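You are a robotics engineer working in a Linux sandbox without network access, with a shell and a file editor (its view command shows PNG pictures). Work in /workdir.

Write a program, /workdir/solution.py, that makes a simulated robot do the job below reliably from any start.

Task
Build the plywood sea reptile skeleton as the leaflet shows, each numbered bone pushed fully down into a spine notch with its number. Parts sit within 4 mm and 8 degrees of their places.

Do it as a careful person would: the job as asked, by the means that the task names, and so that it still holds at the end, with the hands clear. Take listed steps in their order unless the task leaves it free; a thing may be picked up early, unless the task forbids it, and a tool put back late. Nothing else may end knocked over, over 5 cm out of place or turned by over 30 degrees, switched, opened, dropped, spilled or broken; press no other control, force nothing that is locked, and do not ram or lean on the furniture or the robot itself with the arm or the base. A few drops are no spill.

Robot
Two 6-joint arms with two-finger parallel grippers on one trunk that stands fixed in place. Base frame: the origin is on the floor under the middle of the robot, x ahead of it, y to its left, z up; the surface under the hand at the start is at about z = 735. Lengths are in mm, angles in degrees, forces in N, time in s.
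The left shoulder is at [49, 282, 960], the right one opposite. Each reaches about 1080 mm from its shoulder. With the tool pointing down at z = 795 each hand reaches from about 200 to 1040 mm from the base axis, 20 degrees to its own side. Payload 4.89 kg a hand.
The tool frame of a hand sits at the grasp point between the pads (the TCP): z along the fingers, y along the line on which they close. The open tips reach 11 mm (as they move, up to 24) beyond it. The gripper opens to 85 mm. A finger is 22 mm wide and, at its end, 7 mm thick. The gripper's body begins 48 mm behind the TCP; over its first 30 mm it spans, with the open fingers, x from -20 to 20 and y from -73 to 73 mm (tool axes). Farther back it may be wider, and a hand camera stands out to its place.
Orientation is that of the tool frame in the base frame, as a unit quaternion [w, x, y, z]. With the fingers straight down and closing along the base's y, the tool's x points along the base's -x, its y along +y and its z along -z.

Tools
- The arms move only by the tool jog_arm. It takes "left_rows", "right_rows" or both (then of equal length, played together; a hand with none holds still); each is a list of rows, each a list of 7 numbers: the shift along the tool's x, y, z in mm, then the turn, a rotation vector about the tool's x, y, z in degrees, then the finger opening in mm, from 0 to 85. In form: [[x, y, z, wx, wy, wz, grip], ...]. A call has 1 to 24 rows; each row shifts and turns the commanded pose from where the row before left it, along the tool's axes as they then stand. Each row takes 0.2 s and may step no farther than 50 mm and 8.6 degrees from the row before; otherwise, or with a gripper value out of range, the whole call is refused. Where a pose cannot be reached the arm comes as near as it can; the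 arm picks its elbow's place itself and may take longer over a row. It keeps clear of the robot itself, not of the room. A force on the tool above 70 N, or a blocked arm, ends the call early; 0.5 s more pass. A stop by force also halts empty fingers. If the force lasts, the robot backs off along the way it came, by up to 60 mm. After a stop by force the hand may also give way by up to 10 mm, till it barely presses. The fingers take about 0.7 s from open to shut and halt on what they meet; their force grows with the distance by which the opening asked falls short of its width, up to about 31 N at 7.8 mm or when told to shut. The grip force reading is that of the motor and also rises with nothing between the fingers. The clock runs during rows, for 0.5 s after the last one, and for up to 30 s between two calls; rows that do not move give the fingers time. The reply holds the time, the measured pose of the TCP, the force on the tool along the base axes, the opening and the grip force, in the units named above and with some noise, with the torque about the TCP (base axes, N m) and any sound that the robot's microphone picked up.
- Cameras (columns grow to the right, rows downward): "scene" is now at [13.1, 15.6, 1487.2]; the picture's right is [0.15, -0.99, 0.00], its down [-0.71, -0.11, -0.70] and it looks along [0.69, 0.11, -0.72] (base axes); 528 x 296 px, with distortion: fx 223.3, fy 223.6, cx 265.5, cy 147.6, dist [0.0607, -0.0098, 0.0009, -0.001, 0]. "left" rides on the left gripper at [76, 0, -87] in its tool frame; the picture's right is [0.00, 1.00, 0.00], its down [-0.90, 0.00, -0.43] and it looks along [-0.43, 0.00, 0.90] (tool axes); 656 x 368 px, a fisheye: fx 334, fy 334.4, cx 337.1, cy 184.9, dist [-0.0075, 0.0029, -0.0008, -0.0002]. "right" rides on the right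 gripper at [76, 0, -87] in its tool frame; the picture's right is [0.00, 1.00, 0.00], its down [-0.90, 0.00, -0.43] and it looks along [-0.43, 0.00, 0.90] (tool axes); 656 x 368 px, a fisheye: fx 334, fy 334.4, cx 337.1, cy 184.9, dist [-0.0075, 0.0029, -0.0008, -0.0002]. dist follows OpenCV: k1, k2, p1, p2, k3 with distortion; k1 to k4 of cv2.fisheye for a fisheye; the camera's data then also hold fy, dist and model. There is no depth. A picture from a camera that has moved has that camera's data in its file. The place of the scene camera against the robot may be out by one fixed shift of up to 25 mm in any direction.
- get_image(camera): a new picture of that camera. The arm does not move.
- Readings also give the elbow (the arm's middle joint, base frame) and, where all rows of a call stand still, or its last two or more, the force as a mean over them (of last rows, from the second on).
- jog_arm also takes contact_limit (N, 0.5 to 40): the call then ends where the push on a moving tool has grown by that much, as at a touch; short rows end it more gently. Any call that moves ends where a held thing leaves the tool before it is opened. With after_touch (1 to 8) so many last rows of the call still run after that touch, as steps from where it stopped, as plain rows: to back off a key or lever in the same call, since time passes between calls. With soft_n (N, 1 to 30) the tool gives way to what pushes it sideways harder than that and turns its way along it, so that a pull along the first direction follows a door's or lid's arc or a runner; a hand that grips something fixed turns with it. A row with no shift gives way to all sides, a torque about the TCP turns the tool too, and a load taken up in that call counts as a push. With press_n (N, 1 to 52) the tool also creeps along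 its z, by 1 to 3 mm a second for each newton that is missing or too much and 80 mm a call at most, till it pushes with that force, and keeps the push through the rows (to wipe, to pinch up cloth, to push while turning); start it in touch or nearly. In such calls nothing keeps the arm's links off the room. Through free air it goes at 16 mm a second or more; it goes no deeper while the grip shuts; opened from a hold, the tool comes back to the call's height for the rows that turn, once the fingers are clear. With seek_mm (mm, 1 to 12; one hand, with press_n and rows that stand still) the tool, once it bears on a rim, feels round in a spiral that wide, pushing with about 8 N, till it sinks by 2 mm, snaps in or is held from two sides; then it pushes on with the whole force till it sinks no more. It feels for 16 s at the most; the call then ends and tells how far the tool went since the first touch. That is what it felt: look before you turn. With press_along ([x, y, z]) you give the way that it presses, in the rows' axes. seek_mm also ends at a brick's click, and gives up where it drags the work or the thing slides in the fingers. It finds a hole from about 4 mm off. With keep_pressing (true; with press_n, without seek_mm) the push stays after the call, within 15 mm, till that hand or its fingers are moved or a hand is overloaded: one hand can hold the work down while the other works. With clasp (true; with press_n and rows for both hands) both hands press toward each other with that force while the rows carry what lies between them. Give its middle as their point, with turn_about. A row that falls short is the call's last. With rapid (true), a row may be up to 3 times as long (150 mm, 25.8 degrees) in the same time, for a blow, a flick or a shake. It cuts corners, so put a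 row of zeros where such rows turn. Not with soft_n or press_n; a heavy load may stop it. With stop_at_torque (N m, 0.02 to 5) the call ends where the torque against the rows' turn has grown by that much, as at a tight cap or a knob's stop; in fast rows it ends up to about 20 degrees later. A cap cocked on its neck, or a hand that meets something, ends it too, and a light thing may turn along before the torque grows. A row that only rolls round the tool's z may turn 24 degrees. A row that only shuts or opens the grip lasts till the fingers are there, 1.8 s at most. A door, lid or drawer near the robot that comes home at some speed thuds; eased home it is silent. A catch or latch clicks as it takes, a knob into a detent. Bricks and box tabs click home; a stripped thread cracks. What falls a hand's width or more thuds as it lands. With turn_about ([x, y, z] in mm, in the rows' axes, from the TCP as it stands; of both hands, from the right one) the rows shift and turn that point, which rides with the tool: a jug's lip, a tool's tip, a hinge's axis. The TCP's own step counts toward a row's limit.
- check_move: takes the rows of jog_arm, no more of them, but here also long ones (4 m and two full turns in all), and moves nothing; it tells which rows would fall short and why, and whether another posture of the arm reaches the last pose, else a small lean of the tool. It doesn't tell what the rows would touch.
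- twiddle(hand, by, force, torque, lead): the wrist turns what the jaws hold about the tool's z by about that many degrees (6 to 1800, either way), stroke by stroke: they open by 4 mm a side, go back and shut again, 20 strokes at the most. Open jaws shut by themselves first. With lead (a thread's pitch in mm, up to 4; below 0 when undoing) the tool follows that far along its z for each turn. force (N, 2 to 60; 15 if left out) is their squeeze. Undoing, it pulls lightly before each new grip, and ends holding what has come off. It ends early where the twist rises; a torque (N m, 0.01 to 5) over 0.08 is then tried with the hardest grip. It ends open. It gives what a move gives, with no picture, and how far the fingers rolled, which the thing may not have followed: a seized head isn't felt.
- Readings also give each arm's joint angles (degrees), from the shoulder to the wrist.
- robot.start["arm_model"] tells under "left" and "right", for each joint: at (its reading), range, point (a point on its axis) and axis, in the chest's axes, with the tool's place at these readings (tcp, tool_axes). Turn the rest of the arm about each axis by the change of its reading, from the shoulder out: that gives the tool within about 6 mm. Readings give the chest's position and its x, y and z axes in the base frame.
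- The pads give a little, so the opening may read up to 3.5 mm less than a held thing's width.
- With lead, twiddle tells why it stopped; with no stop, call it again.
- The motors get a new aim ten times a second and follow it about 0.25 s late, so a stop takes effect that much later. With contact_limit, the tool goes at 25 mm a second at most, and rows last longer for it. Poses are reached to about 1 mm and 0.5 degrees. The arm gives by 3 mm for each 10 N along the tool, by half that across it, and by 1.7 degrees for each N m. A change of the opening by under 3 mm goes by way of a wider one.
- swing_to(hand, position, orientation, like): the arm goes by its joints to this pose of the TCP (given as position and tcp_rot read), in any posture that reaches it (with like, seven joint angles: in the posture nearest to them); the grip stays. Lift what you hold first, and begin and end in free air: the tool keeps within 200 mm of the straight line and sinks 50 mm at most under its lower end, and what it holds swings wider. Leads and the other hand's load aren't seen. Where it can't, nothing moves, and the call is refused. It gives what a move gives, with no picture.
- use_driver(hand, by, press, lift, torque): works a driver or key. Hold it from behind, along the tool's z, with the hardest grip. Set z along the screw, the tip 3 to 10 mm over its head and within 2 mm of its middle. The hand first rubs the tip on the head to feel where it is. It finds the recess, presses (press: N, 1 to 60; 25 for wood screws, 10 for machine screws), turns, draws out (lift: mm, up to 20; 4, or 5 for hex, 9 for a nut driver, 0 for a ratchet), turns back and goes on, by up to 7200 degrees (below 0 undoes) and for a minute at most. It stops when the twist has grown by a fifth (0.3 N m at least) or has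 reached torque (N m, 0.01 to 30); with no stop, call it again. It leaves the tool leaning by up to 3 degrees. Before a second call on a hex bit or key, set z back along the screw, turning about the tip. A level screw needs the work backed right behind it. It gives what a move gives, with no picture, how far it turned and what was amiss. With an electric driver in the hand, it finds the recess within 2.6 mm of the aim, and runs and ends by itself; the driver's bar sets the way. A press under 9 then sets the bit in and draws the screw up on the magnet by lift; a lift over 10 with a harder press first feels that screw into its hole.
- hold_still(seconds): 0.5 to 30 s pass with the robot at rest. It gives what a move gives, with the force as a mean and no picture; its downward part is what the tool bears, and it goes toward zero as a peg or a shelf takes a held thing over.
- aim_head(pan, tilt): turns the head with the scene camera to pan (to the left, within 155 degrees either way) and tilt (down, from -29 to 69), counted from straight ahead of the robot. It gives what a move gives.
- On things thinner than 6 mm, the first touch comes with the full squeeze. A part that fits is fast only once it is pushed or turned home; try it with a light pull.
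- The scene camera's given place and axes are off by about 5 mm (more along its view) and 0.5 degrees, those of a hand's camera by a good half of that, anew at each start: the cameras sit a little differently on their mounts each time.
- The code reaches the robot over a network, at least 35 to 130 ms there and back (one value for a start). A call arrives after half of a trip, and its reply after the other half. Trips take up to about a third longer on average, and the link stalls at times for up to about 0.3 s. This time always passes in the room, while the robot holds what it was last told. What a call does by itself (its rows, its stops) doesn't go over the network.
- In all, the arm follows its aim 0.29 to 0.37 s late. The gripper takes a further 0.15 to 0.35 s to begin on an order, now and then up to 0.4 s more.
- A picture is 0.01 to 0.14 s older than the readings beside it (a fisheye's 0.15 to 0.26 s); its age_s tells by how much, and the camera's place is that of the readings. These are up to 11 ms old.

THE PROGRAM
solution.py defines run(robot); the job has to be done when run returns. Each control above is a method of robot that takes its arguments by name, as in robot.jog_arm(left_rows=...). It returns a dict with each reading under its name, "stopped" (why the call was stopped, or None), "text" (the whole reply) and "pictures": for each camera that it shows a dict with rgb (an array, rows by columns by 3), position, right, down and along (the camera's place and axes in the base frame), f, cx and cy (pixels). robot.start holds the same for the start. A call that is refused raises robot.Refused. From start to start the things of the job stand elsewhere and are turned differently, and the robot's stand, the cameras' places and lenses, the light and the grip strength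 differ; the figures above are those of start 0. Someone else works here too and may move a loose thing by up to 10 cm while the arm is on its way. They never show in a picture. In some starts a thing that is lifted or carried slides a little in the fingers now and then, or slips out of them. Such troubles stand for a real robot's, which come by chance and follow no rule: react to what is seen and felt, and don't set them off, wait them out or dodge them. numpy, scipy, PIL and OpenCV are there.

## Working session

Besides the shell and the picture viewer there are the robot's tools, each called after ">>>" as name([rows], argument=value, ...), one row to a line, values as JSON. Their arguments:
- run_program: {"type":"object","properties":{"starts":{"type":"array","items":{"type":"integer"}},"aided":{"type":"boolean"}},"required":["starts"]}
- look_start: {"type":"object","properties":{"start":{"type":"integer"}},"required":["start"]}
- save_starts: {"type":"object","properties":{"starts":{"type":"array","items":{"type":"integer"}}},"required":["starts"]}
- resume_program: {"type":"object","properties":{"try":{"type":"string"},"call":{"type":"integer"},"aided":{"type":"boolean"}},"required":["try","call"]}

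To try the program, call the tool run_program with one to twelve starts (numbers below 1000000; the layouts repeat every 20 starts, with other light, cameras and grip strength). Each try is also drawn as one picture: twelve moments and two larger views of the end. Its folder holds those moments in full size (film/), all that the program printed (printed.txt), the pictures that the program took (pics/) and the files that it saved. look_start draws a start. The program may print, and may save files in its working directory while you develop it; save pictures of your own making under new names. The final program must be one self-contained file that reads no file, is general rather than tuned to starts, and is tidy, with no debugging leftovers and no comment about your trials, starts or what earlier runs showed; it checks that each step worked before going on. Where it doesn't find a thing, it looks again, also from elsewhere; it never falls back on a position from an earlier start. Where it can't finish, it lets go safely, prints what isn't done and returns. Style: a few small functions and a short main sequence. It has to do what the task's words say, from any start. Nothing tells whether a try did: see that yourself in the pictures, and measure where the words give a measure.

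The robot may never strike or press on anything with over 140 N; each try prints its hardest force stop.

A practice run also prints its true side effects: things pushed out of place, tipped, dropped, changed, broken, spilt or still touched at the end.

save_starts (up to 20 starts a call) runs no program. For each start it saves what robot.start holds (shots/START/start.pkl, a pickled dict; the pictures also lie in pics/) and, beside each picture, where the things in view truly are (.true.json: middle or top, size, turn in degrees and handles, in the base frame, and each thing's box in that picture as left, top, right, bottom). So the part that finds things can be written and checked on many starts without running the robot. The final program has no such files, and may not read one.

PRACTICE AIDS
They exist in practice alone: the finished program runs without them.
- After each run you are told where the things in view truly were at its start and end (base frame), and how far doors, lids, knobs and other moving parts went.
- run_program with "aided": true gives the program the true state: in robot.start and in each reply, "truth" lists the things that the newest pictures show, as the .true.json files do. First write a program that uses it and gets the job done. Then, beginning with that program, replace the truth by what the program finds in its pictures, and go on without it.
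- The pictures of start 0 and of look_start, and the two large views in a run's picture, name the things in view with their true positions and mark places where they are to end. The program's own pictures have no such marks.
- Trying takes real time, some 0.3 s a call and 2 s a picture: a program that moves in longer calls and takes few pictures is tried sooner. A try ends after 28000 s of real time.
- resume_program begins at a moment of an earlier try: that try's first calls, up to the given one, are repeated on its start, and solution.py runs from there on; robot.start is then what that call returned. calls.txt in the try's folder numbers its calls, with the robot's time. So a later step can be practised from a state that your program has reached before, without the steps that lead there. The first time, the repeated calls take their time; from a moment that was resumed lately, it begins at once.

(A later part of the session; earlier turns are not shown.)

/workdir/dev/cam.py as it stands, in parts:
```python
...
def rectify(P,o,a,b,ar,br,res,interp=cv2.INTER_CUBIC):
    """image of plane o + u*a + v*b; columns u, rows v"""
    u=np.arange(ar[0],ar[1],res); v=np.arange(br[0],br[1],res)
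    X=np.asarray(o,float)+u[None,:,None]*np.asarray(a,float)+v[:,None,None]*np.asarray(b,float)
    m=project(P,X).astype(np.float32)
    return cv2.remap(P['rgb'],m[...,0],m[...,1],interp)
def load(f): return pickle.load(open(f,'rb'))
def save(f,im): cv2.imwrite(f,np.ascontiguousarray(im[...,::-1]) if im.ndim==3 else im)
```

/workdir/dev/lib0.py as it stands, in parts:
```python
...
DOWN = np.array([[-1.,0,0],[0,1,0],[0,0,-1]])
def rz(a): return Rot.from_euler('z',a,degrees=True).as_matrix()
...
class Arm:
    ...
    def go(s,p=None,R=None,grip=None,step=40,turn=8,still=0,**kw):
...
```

View /workdir/v/a.png

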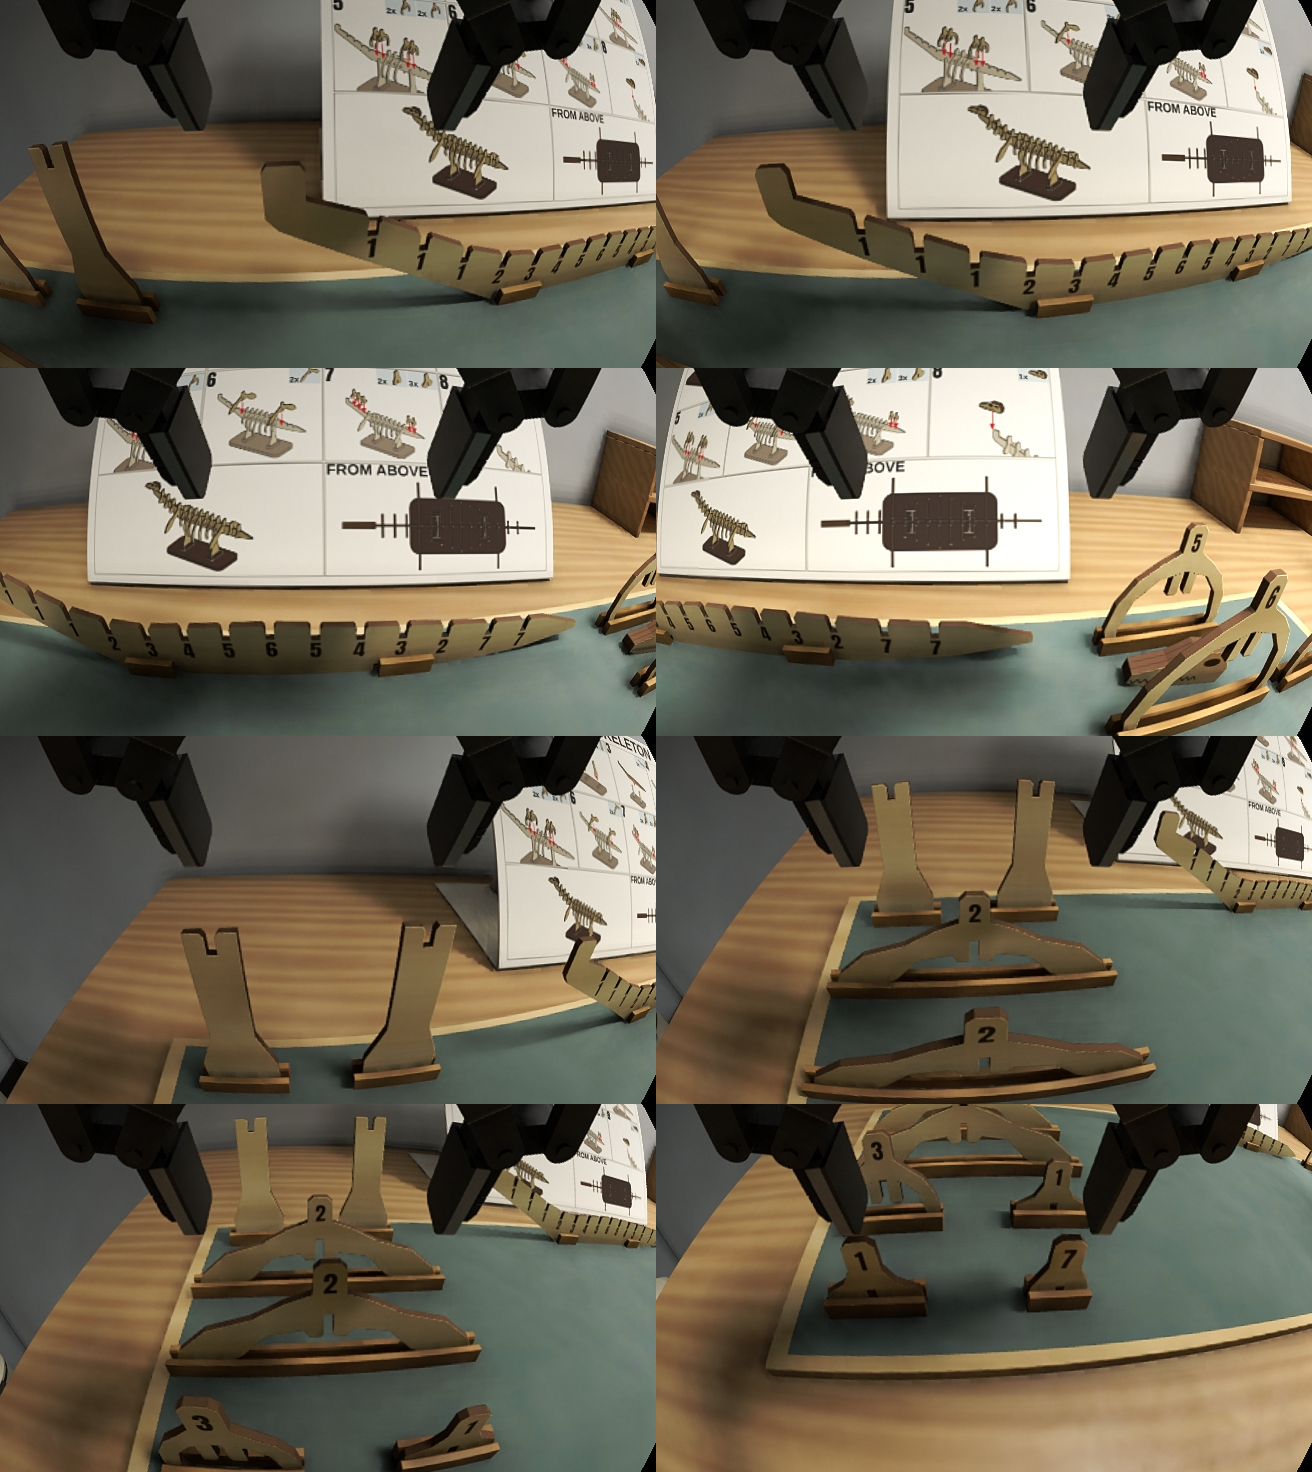

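View /workdir/v/b.png

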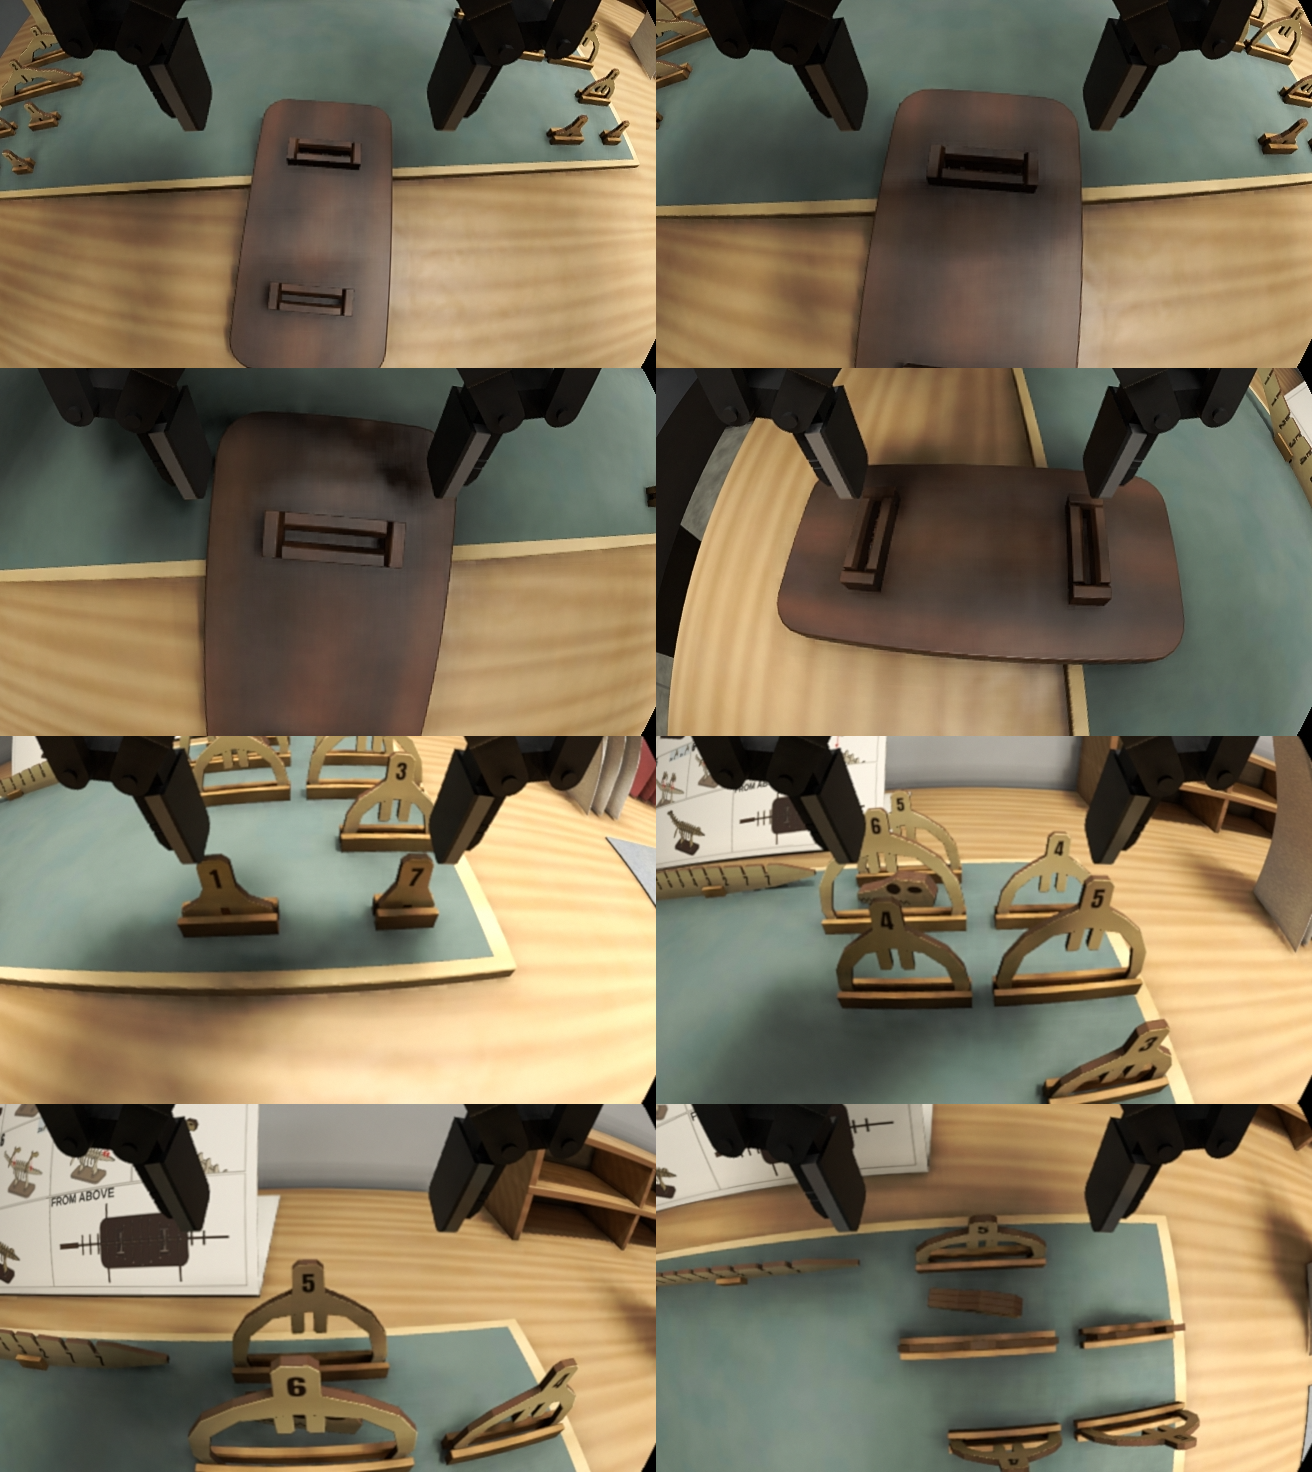

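```bash
cd /workdir; cat >> dev/cam.py <<'EOF'
def grid(im,ar,br,res,step=10,flip=True):
    im=np.ascontiguousarray(im[::-1] if flip else im).copy(); H,W=im.shape[:2]
    ov=im.copy()
    for u in np.arange(np.ceil(ar[0]/step)*step,ar[1],step):
        x=int(round((u-ar[0])/res)); cv2.line(ov,(x,0),(x,H),(0,255,255),1)
    for v in np.arange(np.ceil(br[0]/step)*step,br[1],step):
        y=int(round((v-br[0])/res)); y=H-1-y if flip else y; cv2.line(ov,(0,y),(W,y),(0,255,255),1)
    im=cv2.addWeighted(im,0.75,ov,0.25,0)
    for u in np.arange(np.ceil(ar[0]/step)*step,ar[1],step):
        x=int(round((u-ar[0])/res)); cv2.putText(im,str(int(u)),(x-10,12),0,0.38,(255,0,255),1)
    for v in np.arange(np.ceil(br[0]/step)*step,br[1],step):
        y=int(round((v-br[0])/res)); y=H-1-y if flip else y; cv2.putText(im,str(int(v)),(0,y+4),0,0.38,(255,0,255),1)
    return im
def bright(im,g=0.7): return (255*(im/255.)**g).astype(np.uint8)
EOF
python3 -c "
import sys; sys.path.insert(0,'dev')
from cam import *
D='runs/005_start16/'
a=np.radians(-87); u=np.array([np.cos(a),np.sin(a),0]); n=np.array([-u[1],u[0],0]); print(n)
o=np.array([735,41,744.])-2*n
rows=[]
for nm,ar,br in [('sp0',(-210,-60),(15,95)),('sp2',(-90,60),(-5,45)),('sp4',(60,210),(-5,45))]:
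    rows.append(grid(bright(rectify(load(D+nm+'.pkl'),o,u,[0,0,1],ar,br,0.1)),ar,br,0.1))
save('v/a.png',np.vstack(rows))
"
```

```text
[0.99862953 0.05233596 0.        ]
```

View /workdir/v/a.png

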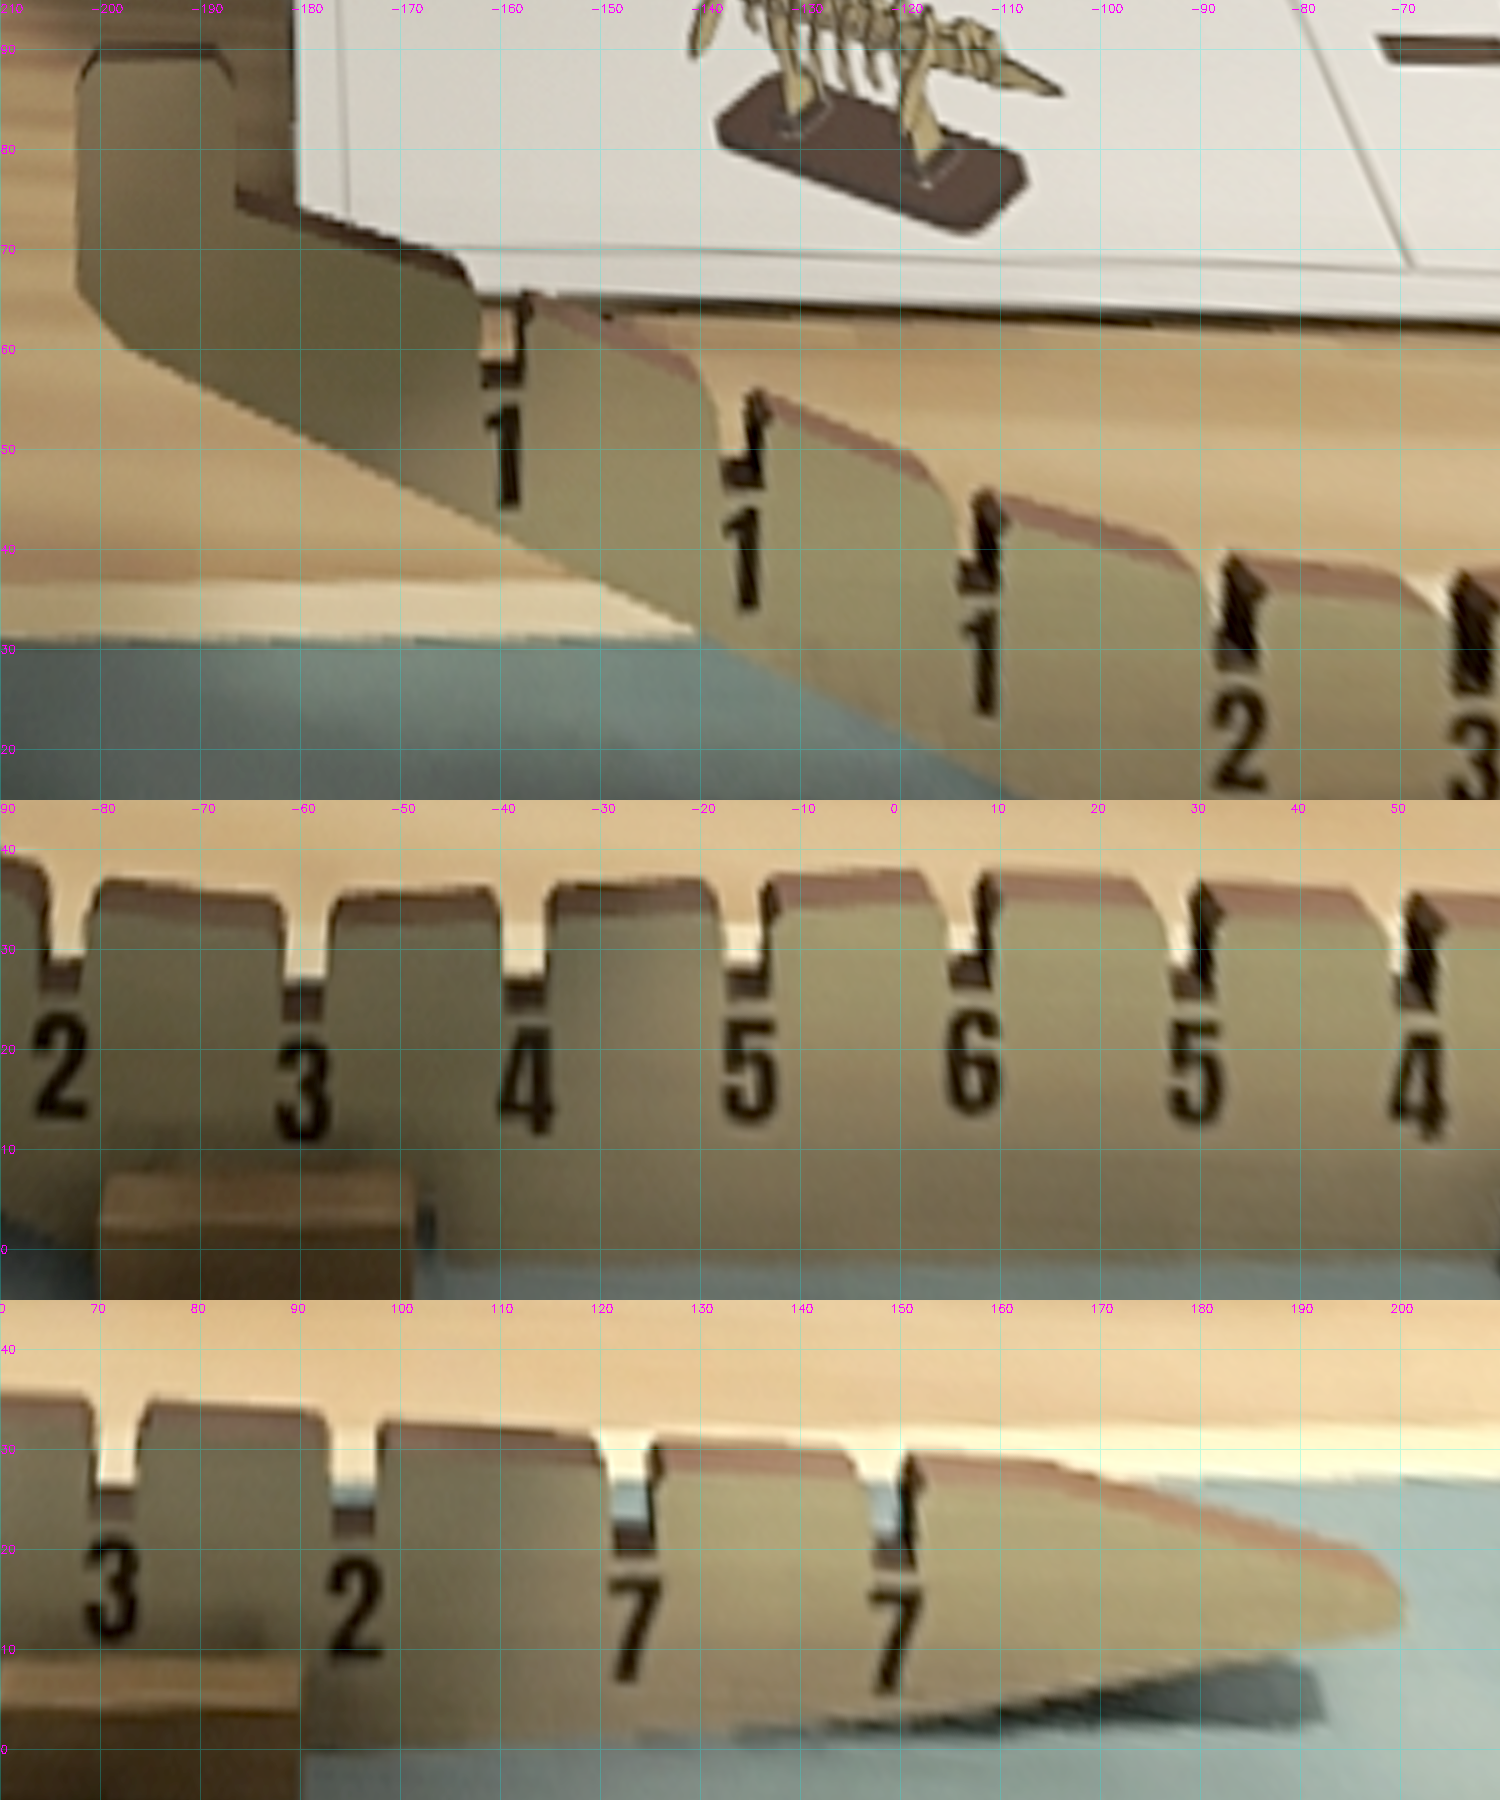

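```bash
cd /workdir; cat runs/005_start16/printed.txt | cut -c1-150 | head -11; python3 -c "
import sys; sys.path.insert(0,'dev')
from cam import *
from scipy.spatial.transform import Rotation as Rot
np.set_printoptions(suppress=True,precision=3)
D='runs/005_start16/'
for n in ['sp0','sp1','sp3','sp5','l0','l1','l2','l4','pl0','pl1','pl3','pl5','r0','r2','r4','r5']:
    P=load(D+n+'.pkl'); Rc=np.stack([P['right'],P['down'],P['along']],1)
    print(n,P['tR'].T@(P['position']-P['tcp']),Rot.from_matrix(P['tR'].T@Rc).as_rotvec(degrees=True),P['age_s'])
import pickle
for s in range(8):
    st=pickle.load(open(f'shots/{s}/start.pkl','rb'))
    for h in ['left','right']:
        P=st['pictures'][h]; print(s,h,P['position']-np.array(st[h+'_position']),P['along'],P['right'],P['f'],P['fy'],P['cx'],P['cy'],P['dist'])
a=np.radians(-87); u=np.array([np.cos(a),np.sin(a),0]); n=np.array([-u[1],u[0],0])
def R(nm,c,w,h):
    ar=(-w,w); br=(-5,h)
    return grid(bright(rectify(load(D+nm+'.pkl'),np.array([*c,744.])-2*n,u,[0,0,1],ar,br,0.2)),ar,br,0.2)
a=np.hstack([R('l0',(720,335),30,110),R('l2',(588,368),95,110),R('l4',(466,407),30,110)])
b=np.hstack([R('r4',(749,-244),55,110),R('r2',(625,-261),45,110),R('r0',(505,-362),25,110),R('r0',(501,-277),30,110)])
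save('v/a.png',np.vstack([a,b]))
"
```

```text
0 p [724.4 377.3 883.2] cmd [722.16 378.   882.33] rot err [-0.15  0.09  0.29] F [-0.1  0.1  0.4] T [-0.01  0.    0.01] w 85.1 stop None t 15.4
1 p [634.5 370.8 853.6] cmd [635.65 372.   853.27] rot err [ 0.16 -0.18  0.2 ] F [-0.9 -0.4  0.4] T [-0.01  0.04 -0.02] w 85.1 stop None t 18.4
2 p [583.8 372.3 843. ] cmd [585.65 372.   843.27] rot err [ 0.16 -0.18  0.2 ] F [-0.9 -0.3  0.2] T [0.02 0.03 0.05] w 85.1 stop None t 21.2
3 p [525.6 361.5 817.4] cmd [525.93 360.   815.63] rot err [-0.24 -0.06 -0.08] F [0.1 1.8 3.9] T [0.13 0.04 0.02] w 85.1 stop None t 24.2
4 p [467.9 360.4 804.7] cmd [465.93 360.   805.63] rot err [-0.01  0.07 -0.11] F [ 0.2 -1.1 -0.3] T [ 0.02  0.02 -0.01] w 85.1 stop None t 27.0
0 p [ 494.5 -320.8  806.8] cmd [ 495.93 -320.    805.63] rot err [-0.23  0.18  0.03] F [-0.3 -0.5  0. ] T [0.02 0.02 0.  ] w 85.6 stop None t 44.9
1 p [ 559.5 -339.2  825.3] cmd [ 561.17 -340.    824.24] rot err [-0.23  0.08  0.04] F [-0.4  0.6  0.5] T [0.   0.01 0.  ] w 85.6 stop None t 47.7
2 p [ 615.6 -300.   854.3] cmd [ 615.65 -300.    853.27] rot err [-0.02  0.04 -0.11] F [ 0.  -0.3  0.5] T [-0.01 -0.04  0.  ] w 85.6 stop None t 50.6
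3 p [ 686.8 -300.7  859.4] cmd [ 685.65 -300.    858.27] rot err [-0.02  0.04 -0.11] F [-0.4 -0.4  0.2] T [ 0.03 -0.01  0.02] w 85.6 stop None t 53.4
4 p [ 736.4 -250.   862.3] cmd [ 735.65 -250.    863.27] rot err [-0.02  0.04 -0.11] F [ 0.4 -0.6 -0.5] T [-0.01 -0.01  0.02] w 85.6 stop None t 56.4
5 p [ 739.6 -240.1  873.6] cmd [ 740.89 -240.    876.29] rot err [0.   0.06 0.  ] F [ 0.  -0.4  0.8] T [-0.01 -0.03  0.03] w 85.6 stop None t 60.1
sp0 [ 76.747   1.621 -86.087] [-19.902 -20.017  88.38 ] 0.228
sp1 [ 76.992   1.399 -86.682] [-19.97 -20.16  88.3 ] 0.252
sp3 [ 77.099   1.099 -86.879] [-19.963 -20.131  88.305] 0.235
sp5 [ 76.902   1.079 -86.987] [-19.907 -19.894  88.407] 0.223
l0 [ 76.831   1.341 -86.664] [-19.866 -20.019  88.296] 0.237
l1 [ 76.802   1.689 -86.502] [-19.851 -20.035  88.316] 0.239
l2 [ 76.892   1.789 -86.545] [-19.822 -20.042  88.338] 0.223
l4 [ 76.509   1.474 -86.433] [-19.872 -20.022  88.362] 0.253
pl0 [ 76.674   1.648 -86.841] [-19.747 -20.077  88.385] 0.249
pl1 [ 76.721   1.2   -86.641] [-19.916 -20.125  88.404] 0.25
pl3 [ 76.514   1.477 -86.573] [-19.845 -19.987  88.416] 0.243
pl5 [ 75.355   0.551 -86.612] [-20.044 -19.876  88.368] 0.25
r0 [ 76.831   0.002 -86.115] [-19.802 -19.979  88.321] 0.188
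r2 [ 76.63    0.187 -85.852] [-19.825 -20.01   88.387] 0.184
r4 [ 77.144   0.588 -86.642] [-19.844 -20.021  88.374] 0.197
r5 [ 76.398   0.3   -86.106] [-19.94  -20.003  88.407] 0.197
0 left [-76.7  -1.2  86.8] [ 0.431  0.    -0.902] [0.    1.    0.001] 334.0 334.4 337.1 184.9 [-0.007  0.003 -0.001 -0.   ]
0 right [-76.4  -0.6  86.5] [ 0.431  0.001 -0.902] [-0.     1.     0.001] 334.0 334.4 337.1 184.9 [-0.007  0.003 -0.001 -0.   ]
1 left [-76.2   0.9  86.8] [ 0.431  0.    -0.902] [-0.  1. -0.] 334.0 334.4 337.1 184.9 [-0.007  0.003 -0.001 -0.   ]
1 right [-76.4   0.4  86.3] [ 0.431 -0.    -0.903] [-0.001  1.    -0.001] 334.0 334.4 337.1 184.9 [-0.007  0.003 -0.001 -0.   ]
2 left [-76.8  -0.6  86.7] [ 0.43  -0.001 -0.903] [-0.001  1.    -0.001] 334.0 334.4 337.1 184.9 [-0.007  0.003 -0.001 -0.   ]
2 right [-76.5  -0.2  86.3] [ 0.43  -0.001 -0.903] [-0.001  1.    -0.001] 334.0 334.4 337.1 184.9 [-0.007  0.003 -0.001 -0.   ]
3 left [-77.4   0.   87. ] [ 0.431  0.    -0.902] [-0.  1.  0.] 334.0 334.4 337.1 184.9 [-0.007  0.003 -0.001 -0.   ]
3 right [-76.9   0.2  86. ] [ 0.432 -0.002 -0.902] [-0.001  1.    -0.002] 334.0 334.4 337.1 184.9 [-0.007  0.003 -0.001 -0.   ]
4 left [-77.4   0.1  86.7] [ 0.43  -0.002 -0.903] [ 0.001  1.    -0.001] 334.0 334.4 337.1 184.9 [-0.007  0.003 -0.001 -0.   ]
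4 right [-76.6  -0.2  86.2] [ 0.43  -0.002 -0.903] [ 0.002  1.    -0.001] 334.0 334.4 337.1 184.9 [-0.007  0.003 -0.001 -0.   ]
5 left [-75.   -0.8  86.6] [ 0.429  0.002 -0.903] [-0.002  1.     0.001] 334.0 334.4 337.1 184.9 [-0.007  0.003 -0.001 -0.   ]
5 right [-75.9  -0.1  86.1] [ 0.431 -0.001 -0.903] [-0.002  1.    -0.001] 334.0 334.4 337.1 184.9 [-0.007  0.003 -0.001 -0.   ]
6 left [-77.    1.1  86.7] [ 0.429  0.002 -0.903] [-0.002  1.     0.001] 334.0 334.4 337.1 184.9 [-0.007  0.003 -0.001 -0.   ]
6 right [-77.3   0.6  86.4] [ 0.43   0.001 -0.903] [-0.002  1.     0.001] 334.0 334.4 337.1 184.9 [-0.007  0.003 -0.001 -0.   ]
7 left [-75.3  -0.6  86.7] [ 0.43   0.002 -0.903] [-0.003  1.     0.001] 334.0 334.4 337.1 184.9 [-0.007  0.003 -0.001 -0.   ]
7 right [-75.8   0.1  86. ] [ 0.43   0.002 -0.903] [-0.002  1.     0.001] 334.0 334.4 337.1 184.9 [-0.007  0.003 -0.001 -0.   ]
```

View /workdir/v/a.png

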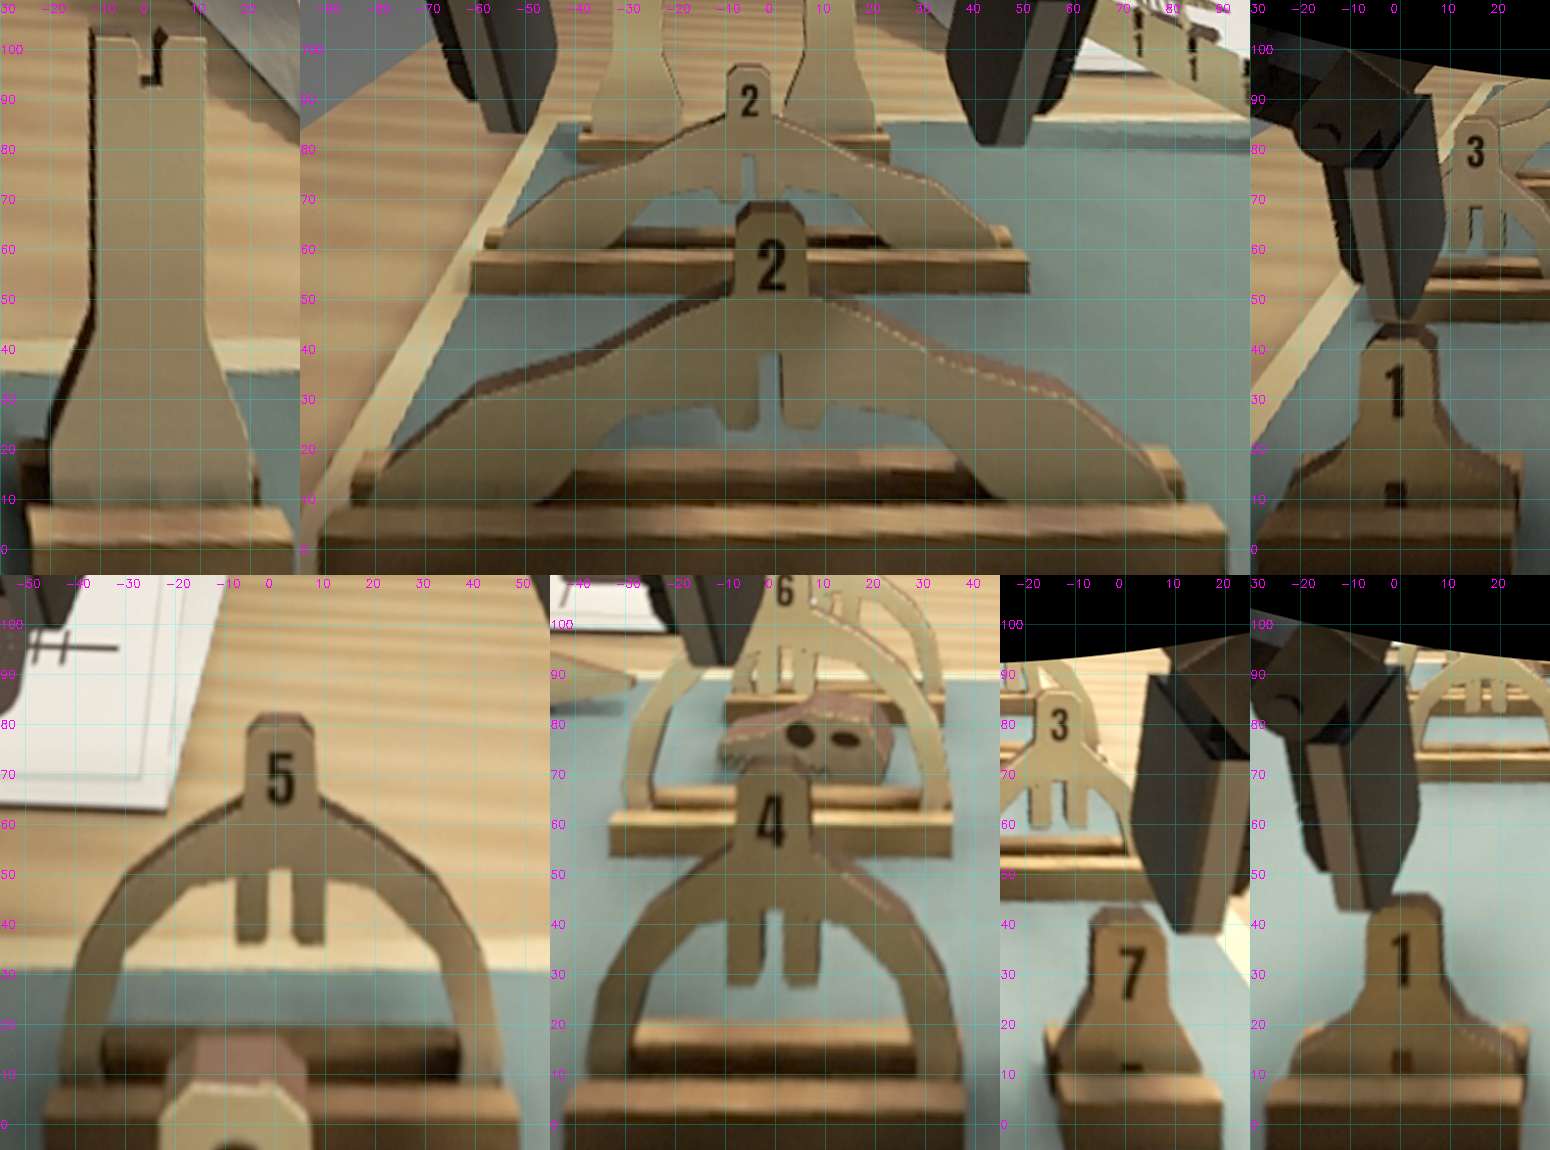

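```bash
cd /workdir
cat > dev/e3.py <<'EOF'
def run(robot):
    L=Arm(robot,'left'); Rr=Arm(robot,'right')
    T=robot.start['truth']
    def rel(A,name,tag):
        c=[t for t in A.r['truth'] if t['name']==name]
        if not c: print(tag,'unseen',A.width); return
        t=min(c,key=lambda t:np.linalg.norm(np.array(t['centre'])-A.p))
        print(' ',tag,(A.R.T@(np.array(t['centre'])-A.p)).round(1),t['yaw'],t['tilt'],'w',A.width,A.r[A.side+'_gripper_force'],'F',A.F,A.r['stopped'] or '', [l for l in A.r['text'].split('\n') if 'sound' in l or 'heard' in l])
    def trial(A,name,pick,edge):
        t=pick([t for t in T if t['name']==name],key=lambda t:t['centre'][1]); c=np.array(t['centre']); top=t['foot_top_z'][1]
        sg=1 if A.side=='left' else -1
        R=rz(t['yaw']+90+(0 if edge else -90*sg))@DOWN
        print(name,'edge' if edge else 'face',A.side)
        z=top+(11 if edge else 8)
        A.go([c[0],c[1],930],R,grip=28 if edge else 18); A.go([c[0],c[1],z],step=25,still=1); rel(A,name,'at')
        A.go(grip=0); rel(A,name,'shut')
        A.go([c[0],c[1],950],step=25); rel(A,name,'lifted')
        A.go([550,sg*120,970],rz(0 if not edge else -90*sg)@DOWN); rel(A,name,'carried')
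        A.go([c[0],c[1],950],R); rel(A,name,'back')
        A.go([c[0],c[1],z+15],step=25); A.go([c[0],c[1],z],step=5,contact_limit=6); rel(A,name,'down')
        A.go(grip=28 if edge else 18); A.go([c[0],c[1],930]); 
    trial(L,'flipper pair',max,False); trial(L,'neck bone',max,True); trial(L,'smallest rib',max,False)
    L.go([500,400,1000],DOWN)
    trial(Rr,'largest rib',max,True); trial(Rr,'large rib',min,False)
EOF
cat dev/lib0.py dev/e3.py > solution.py
```

```text
(no output)
```

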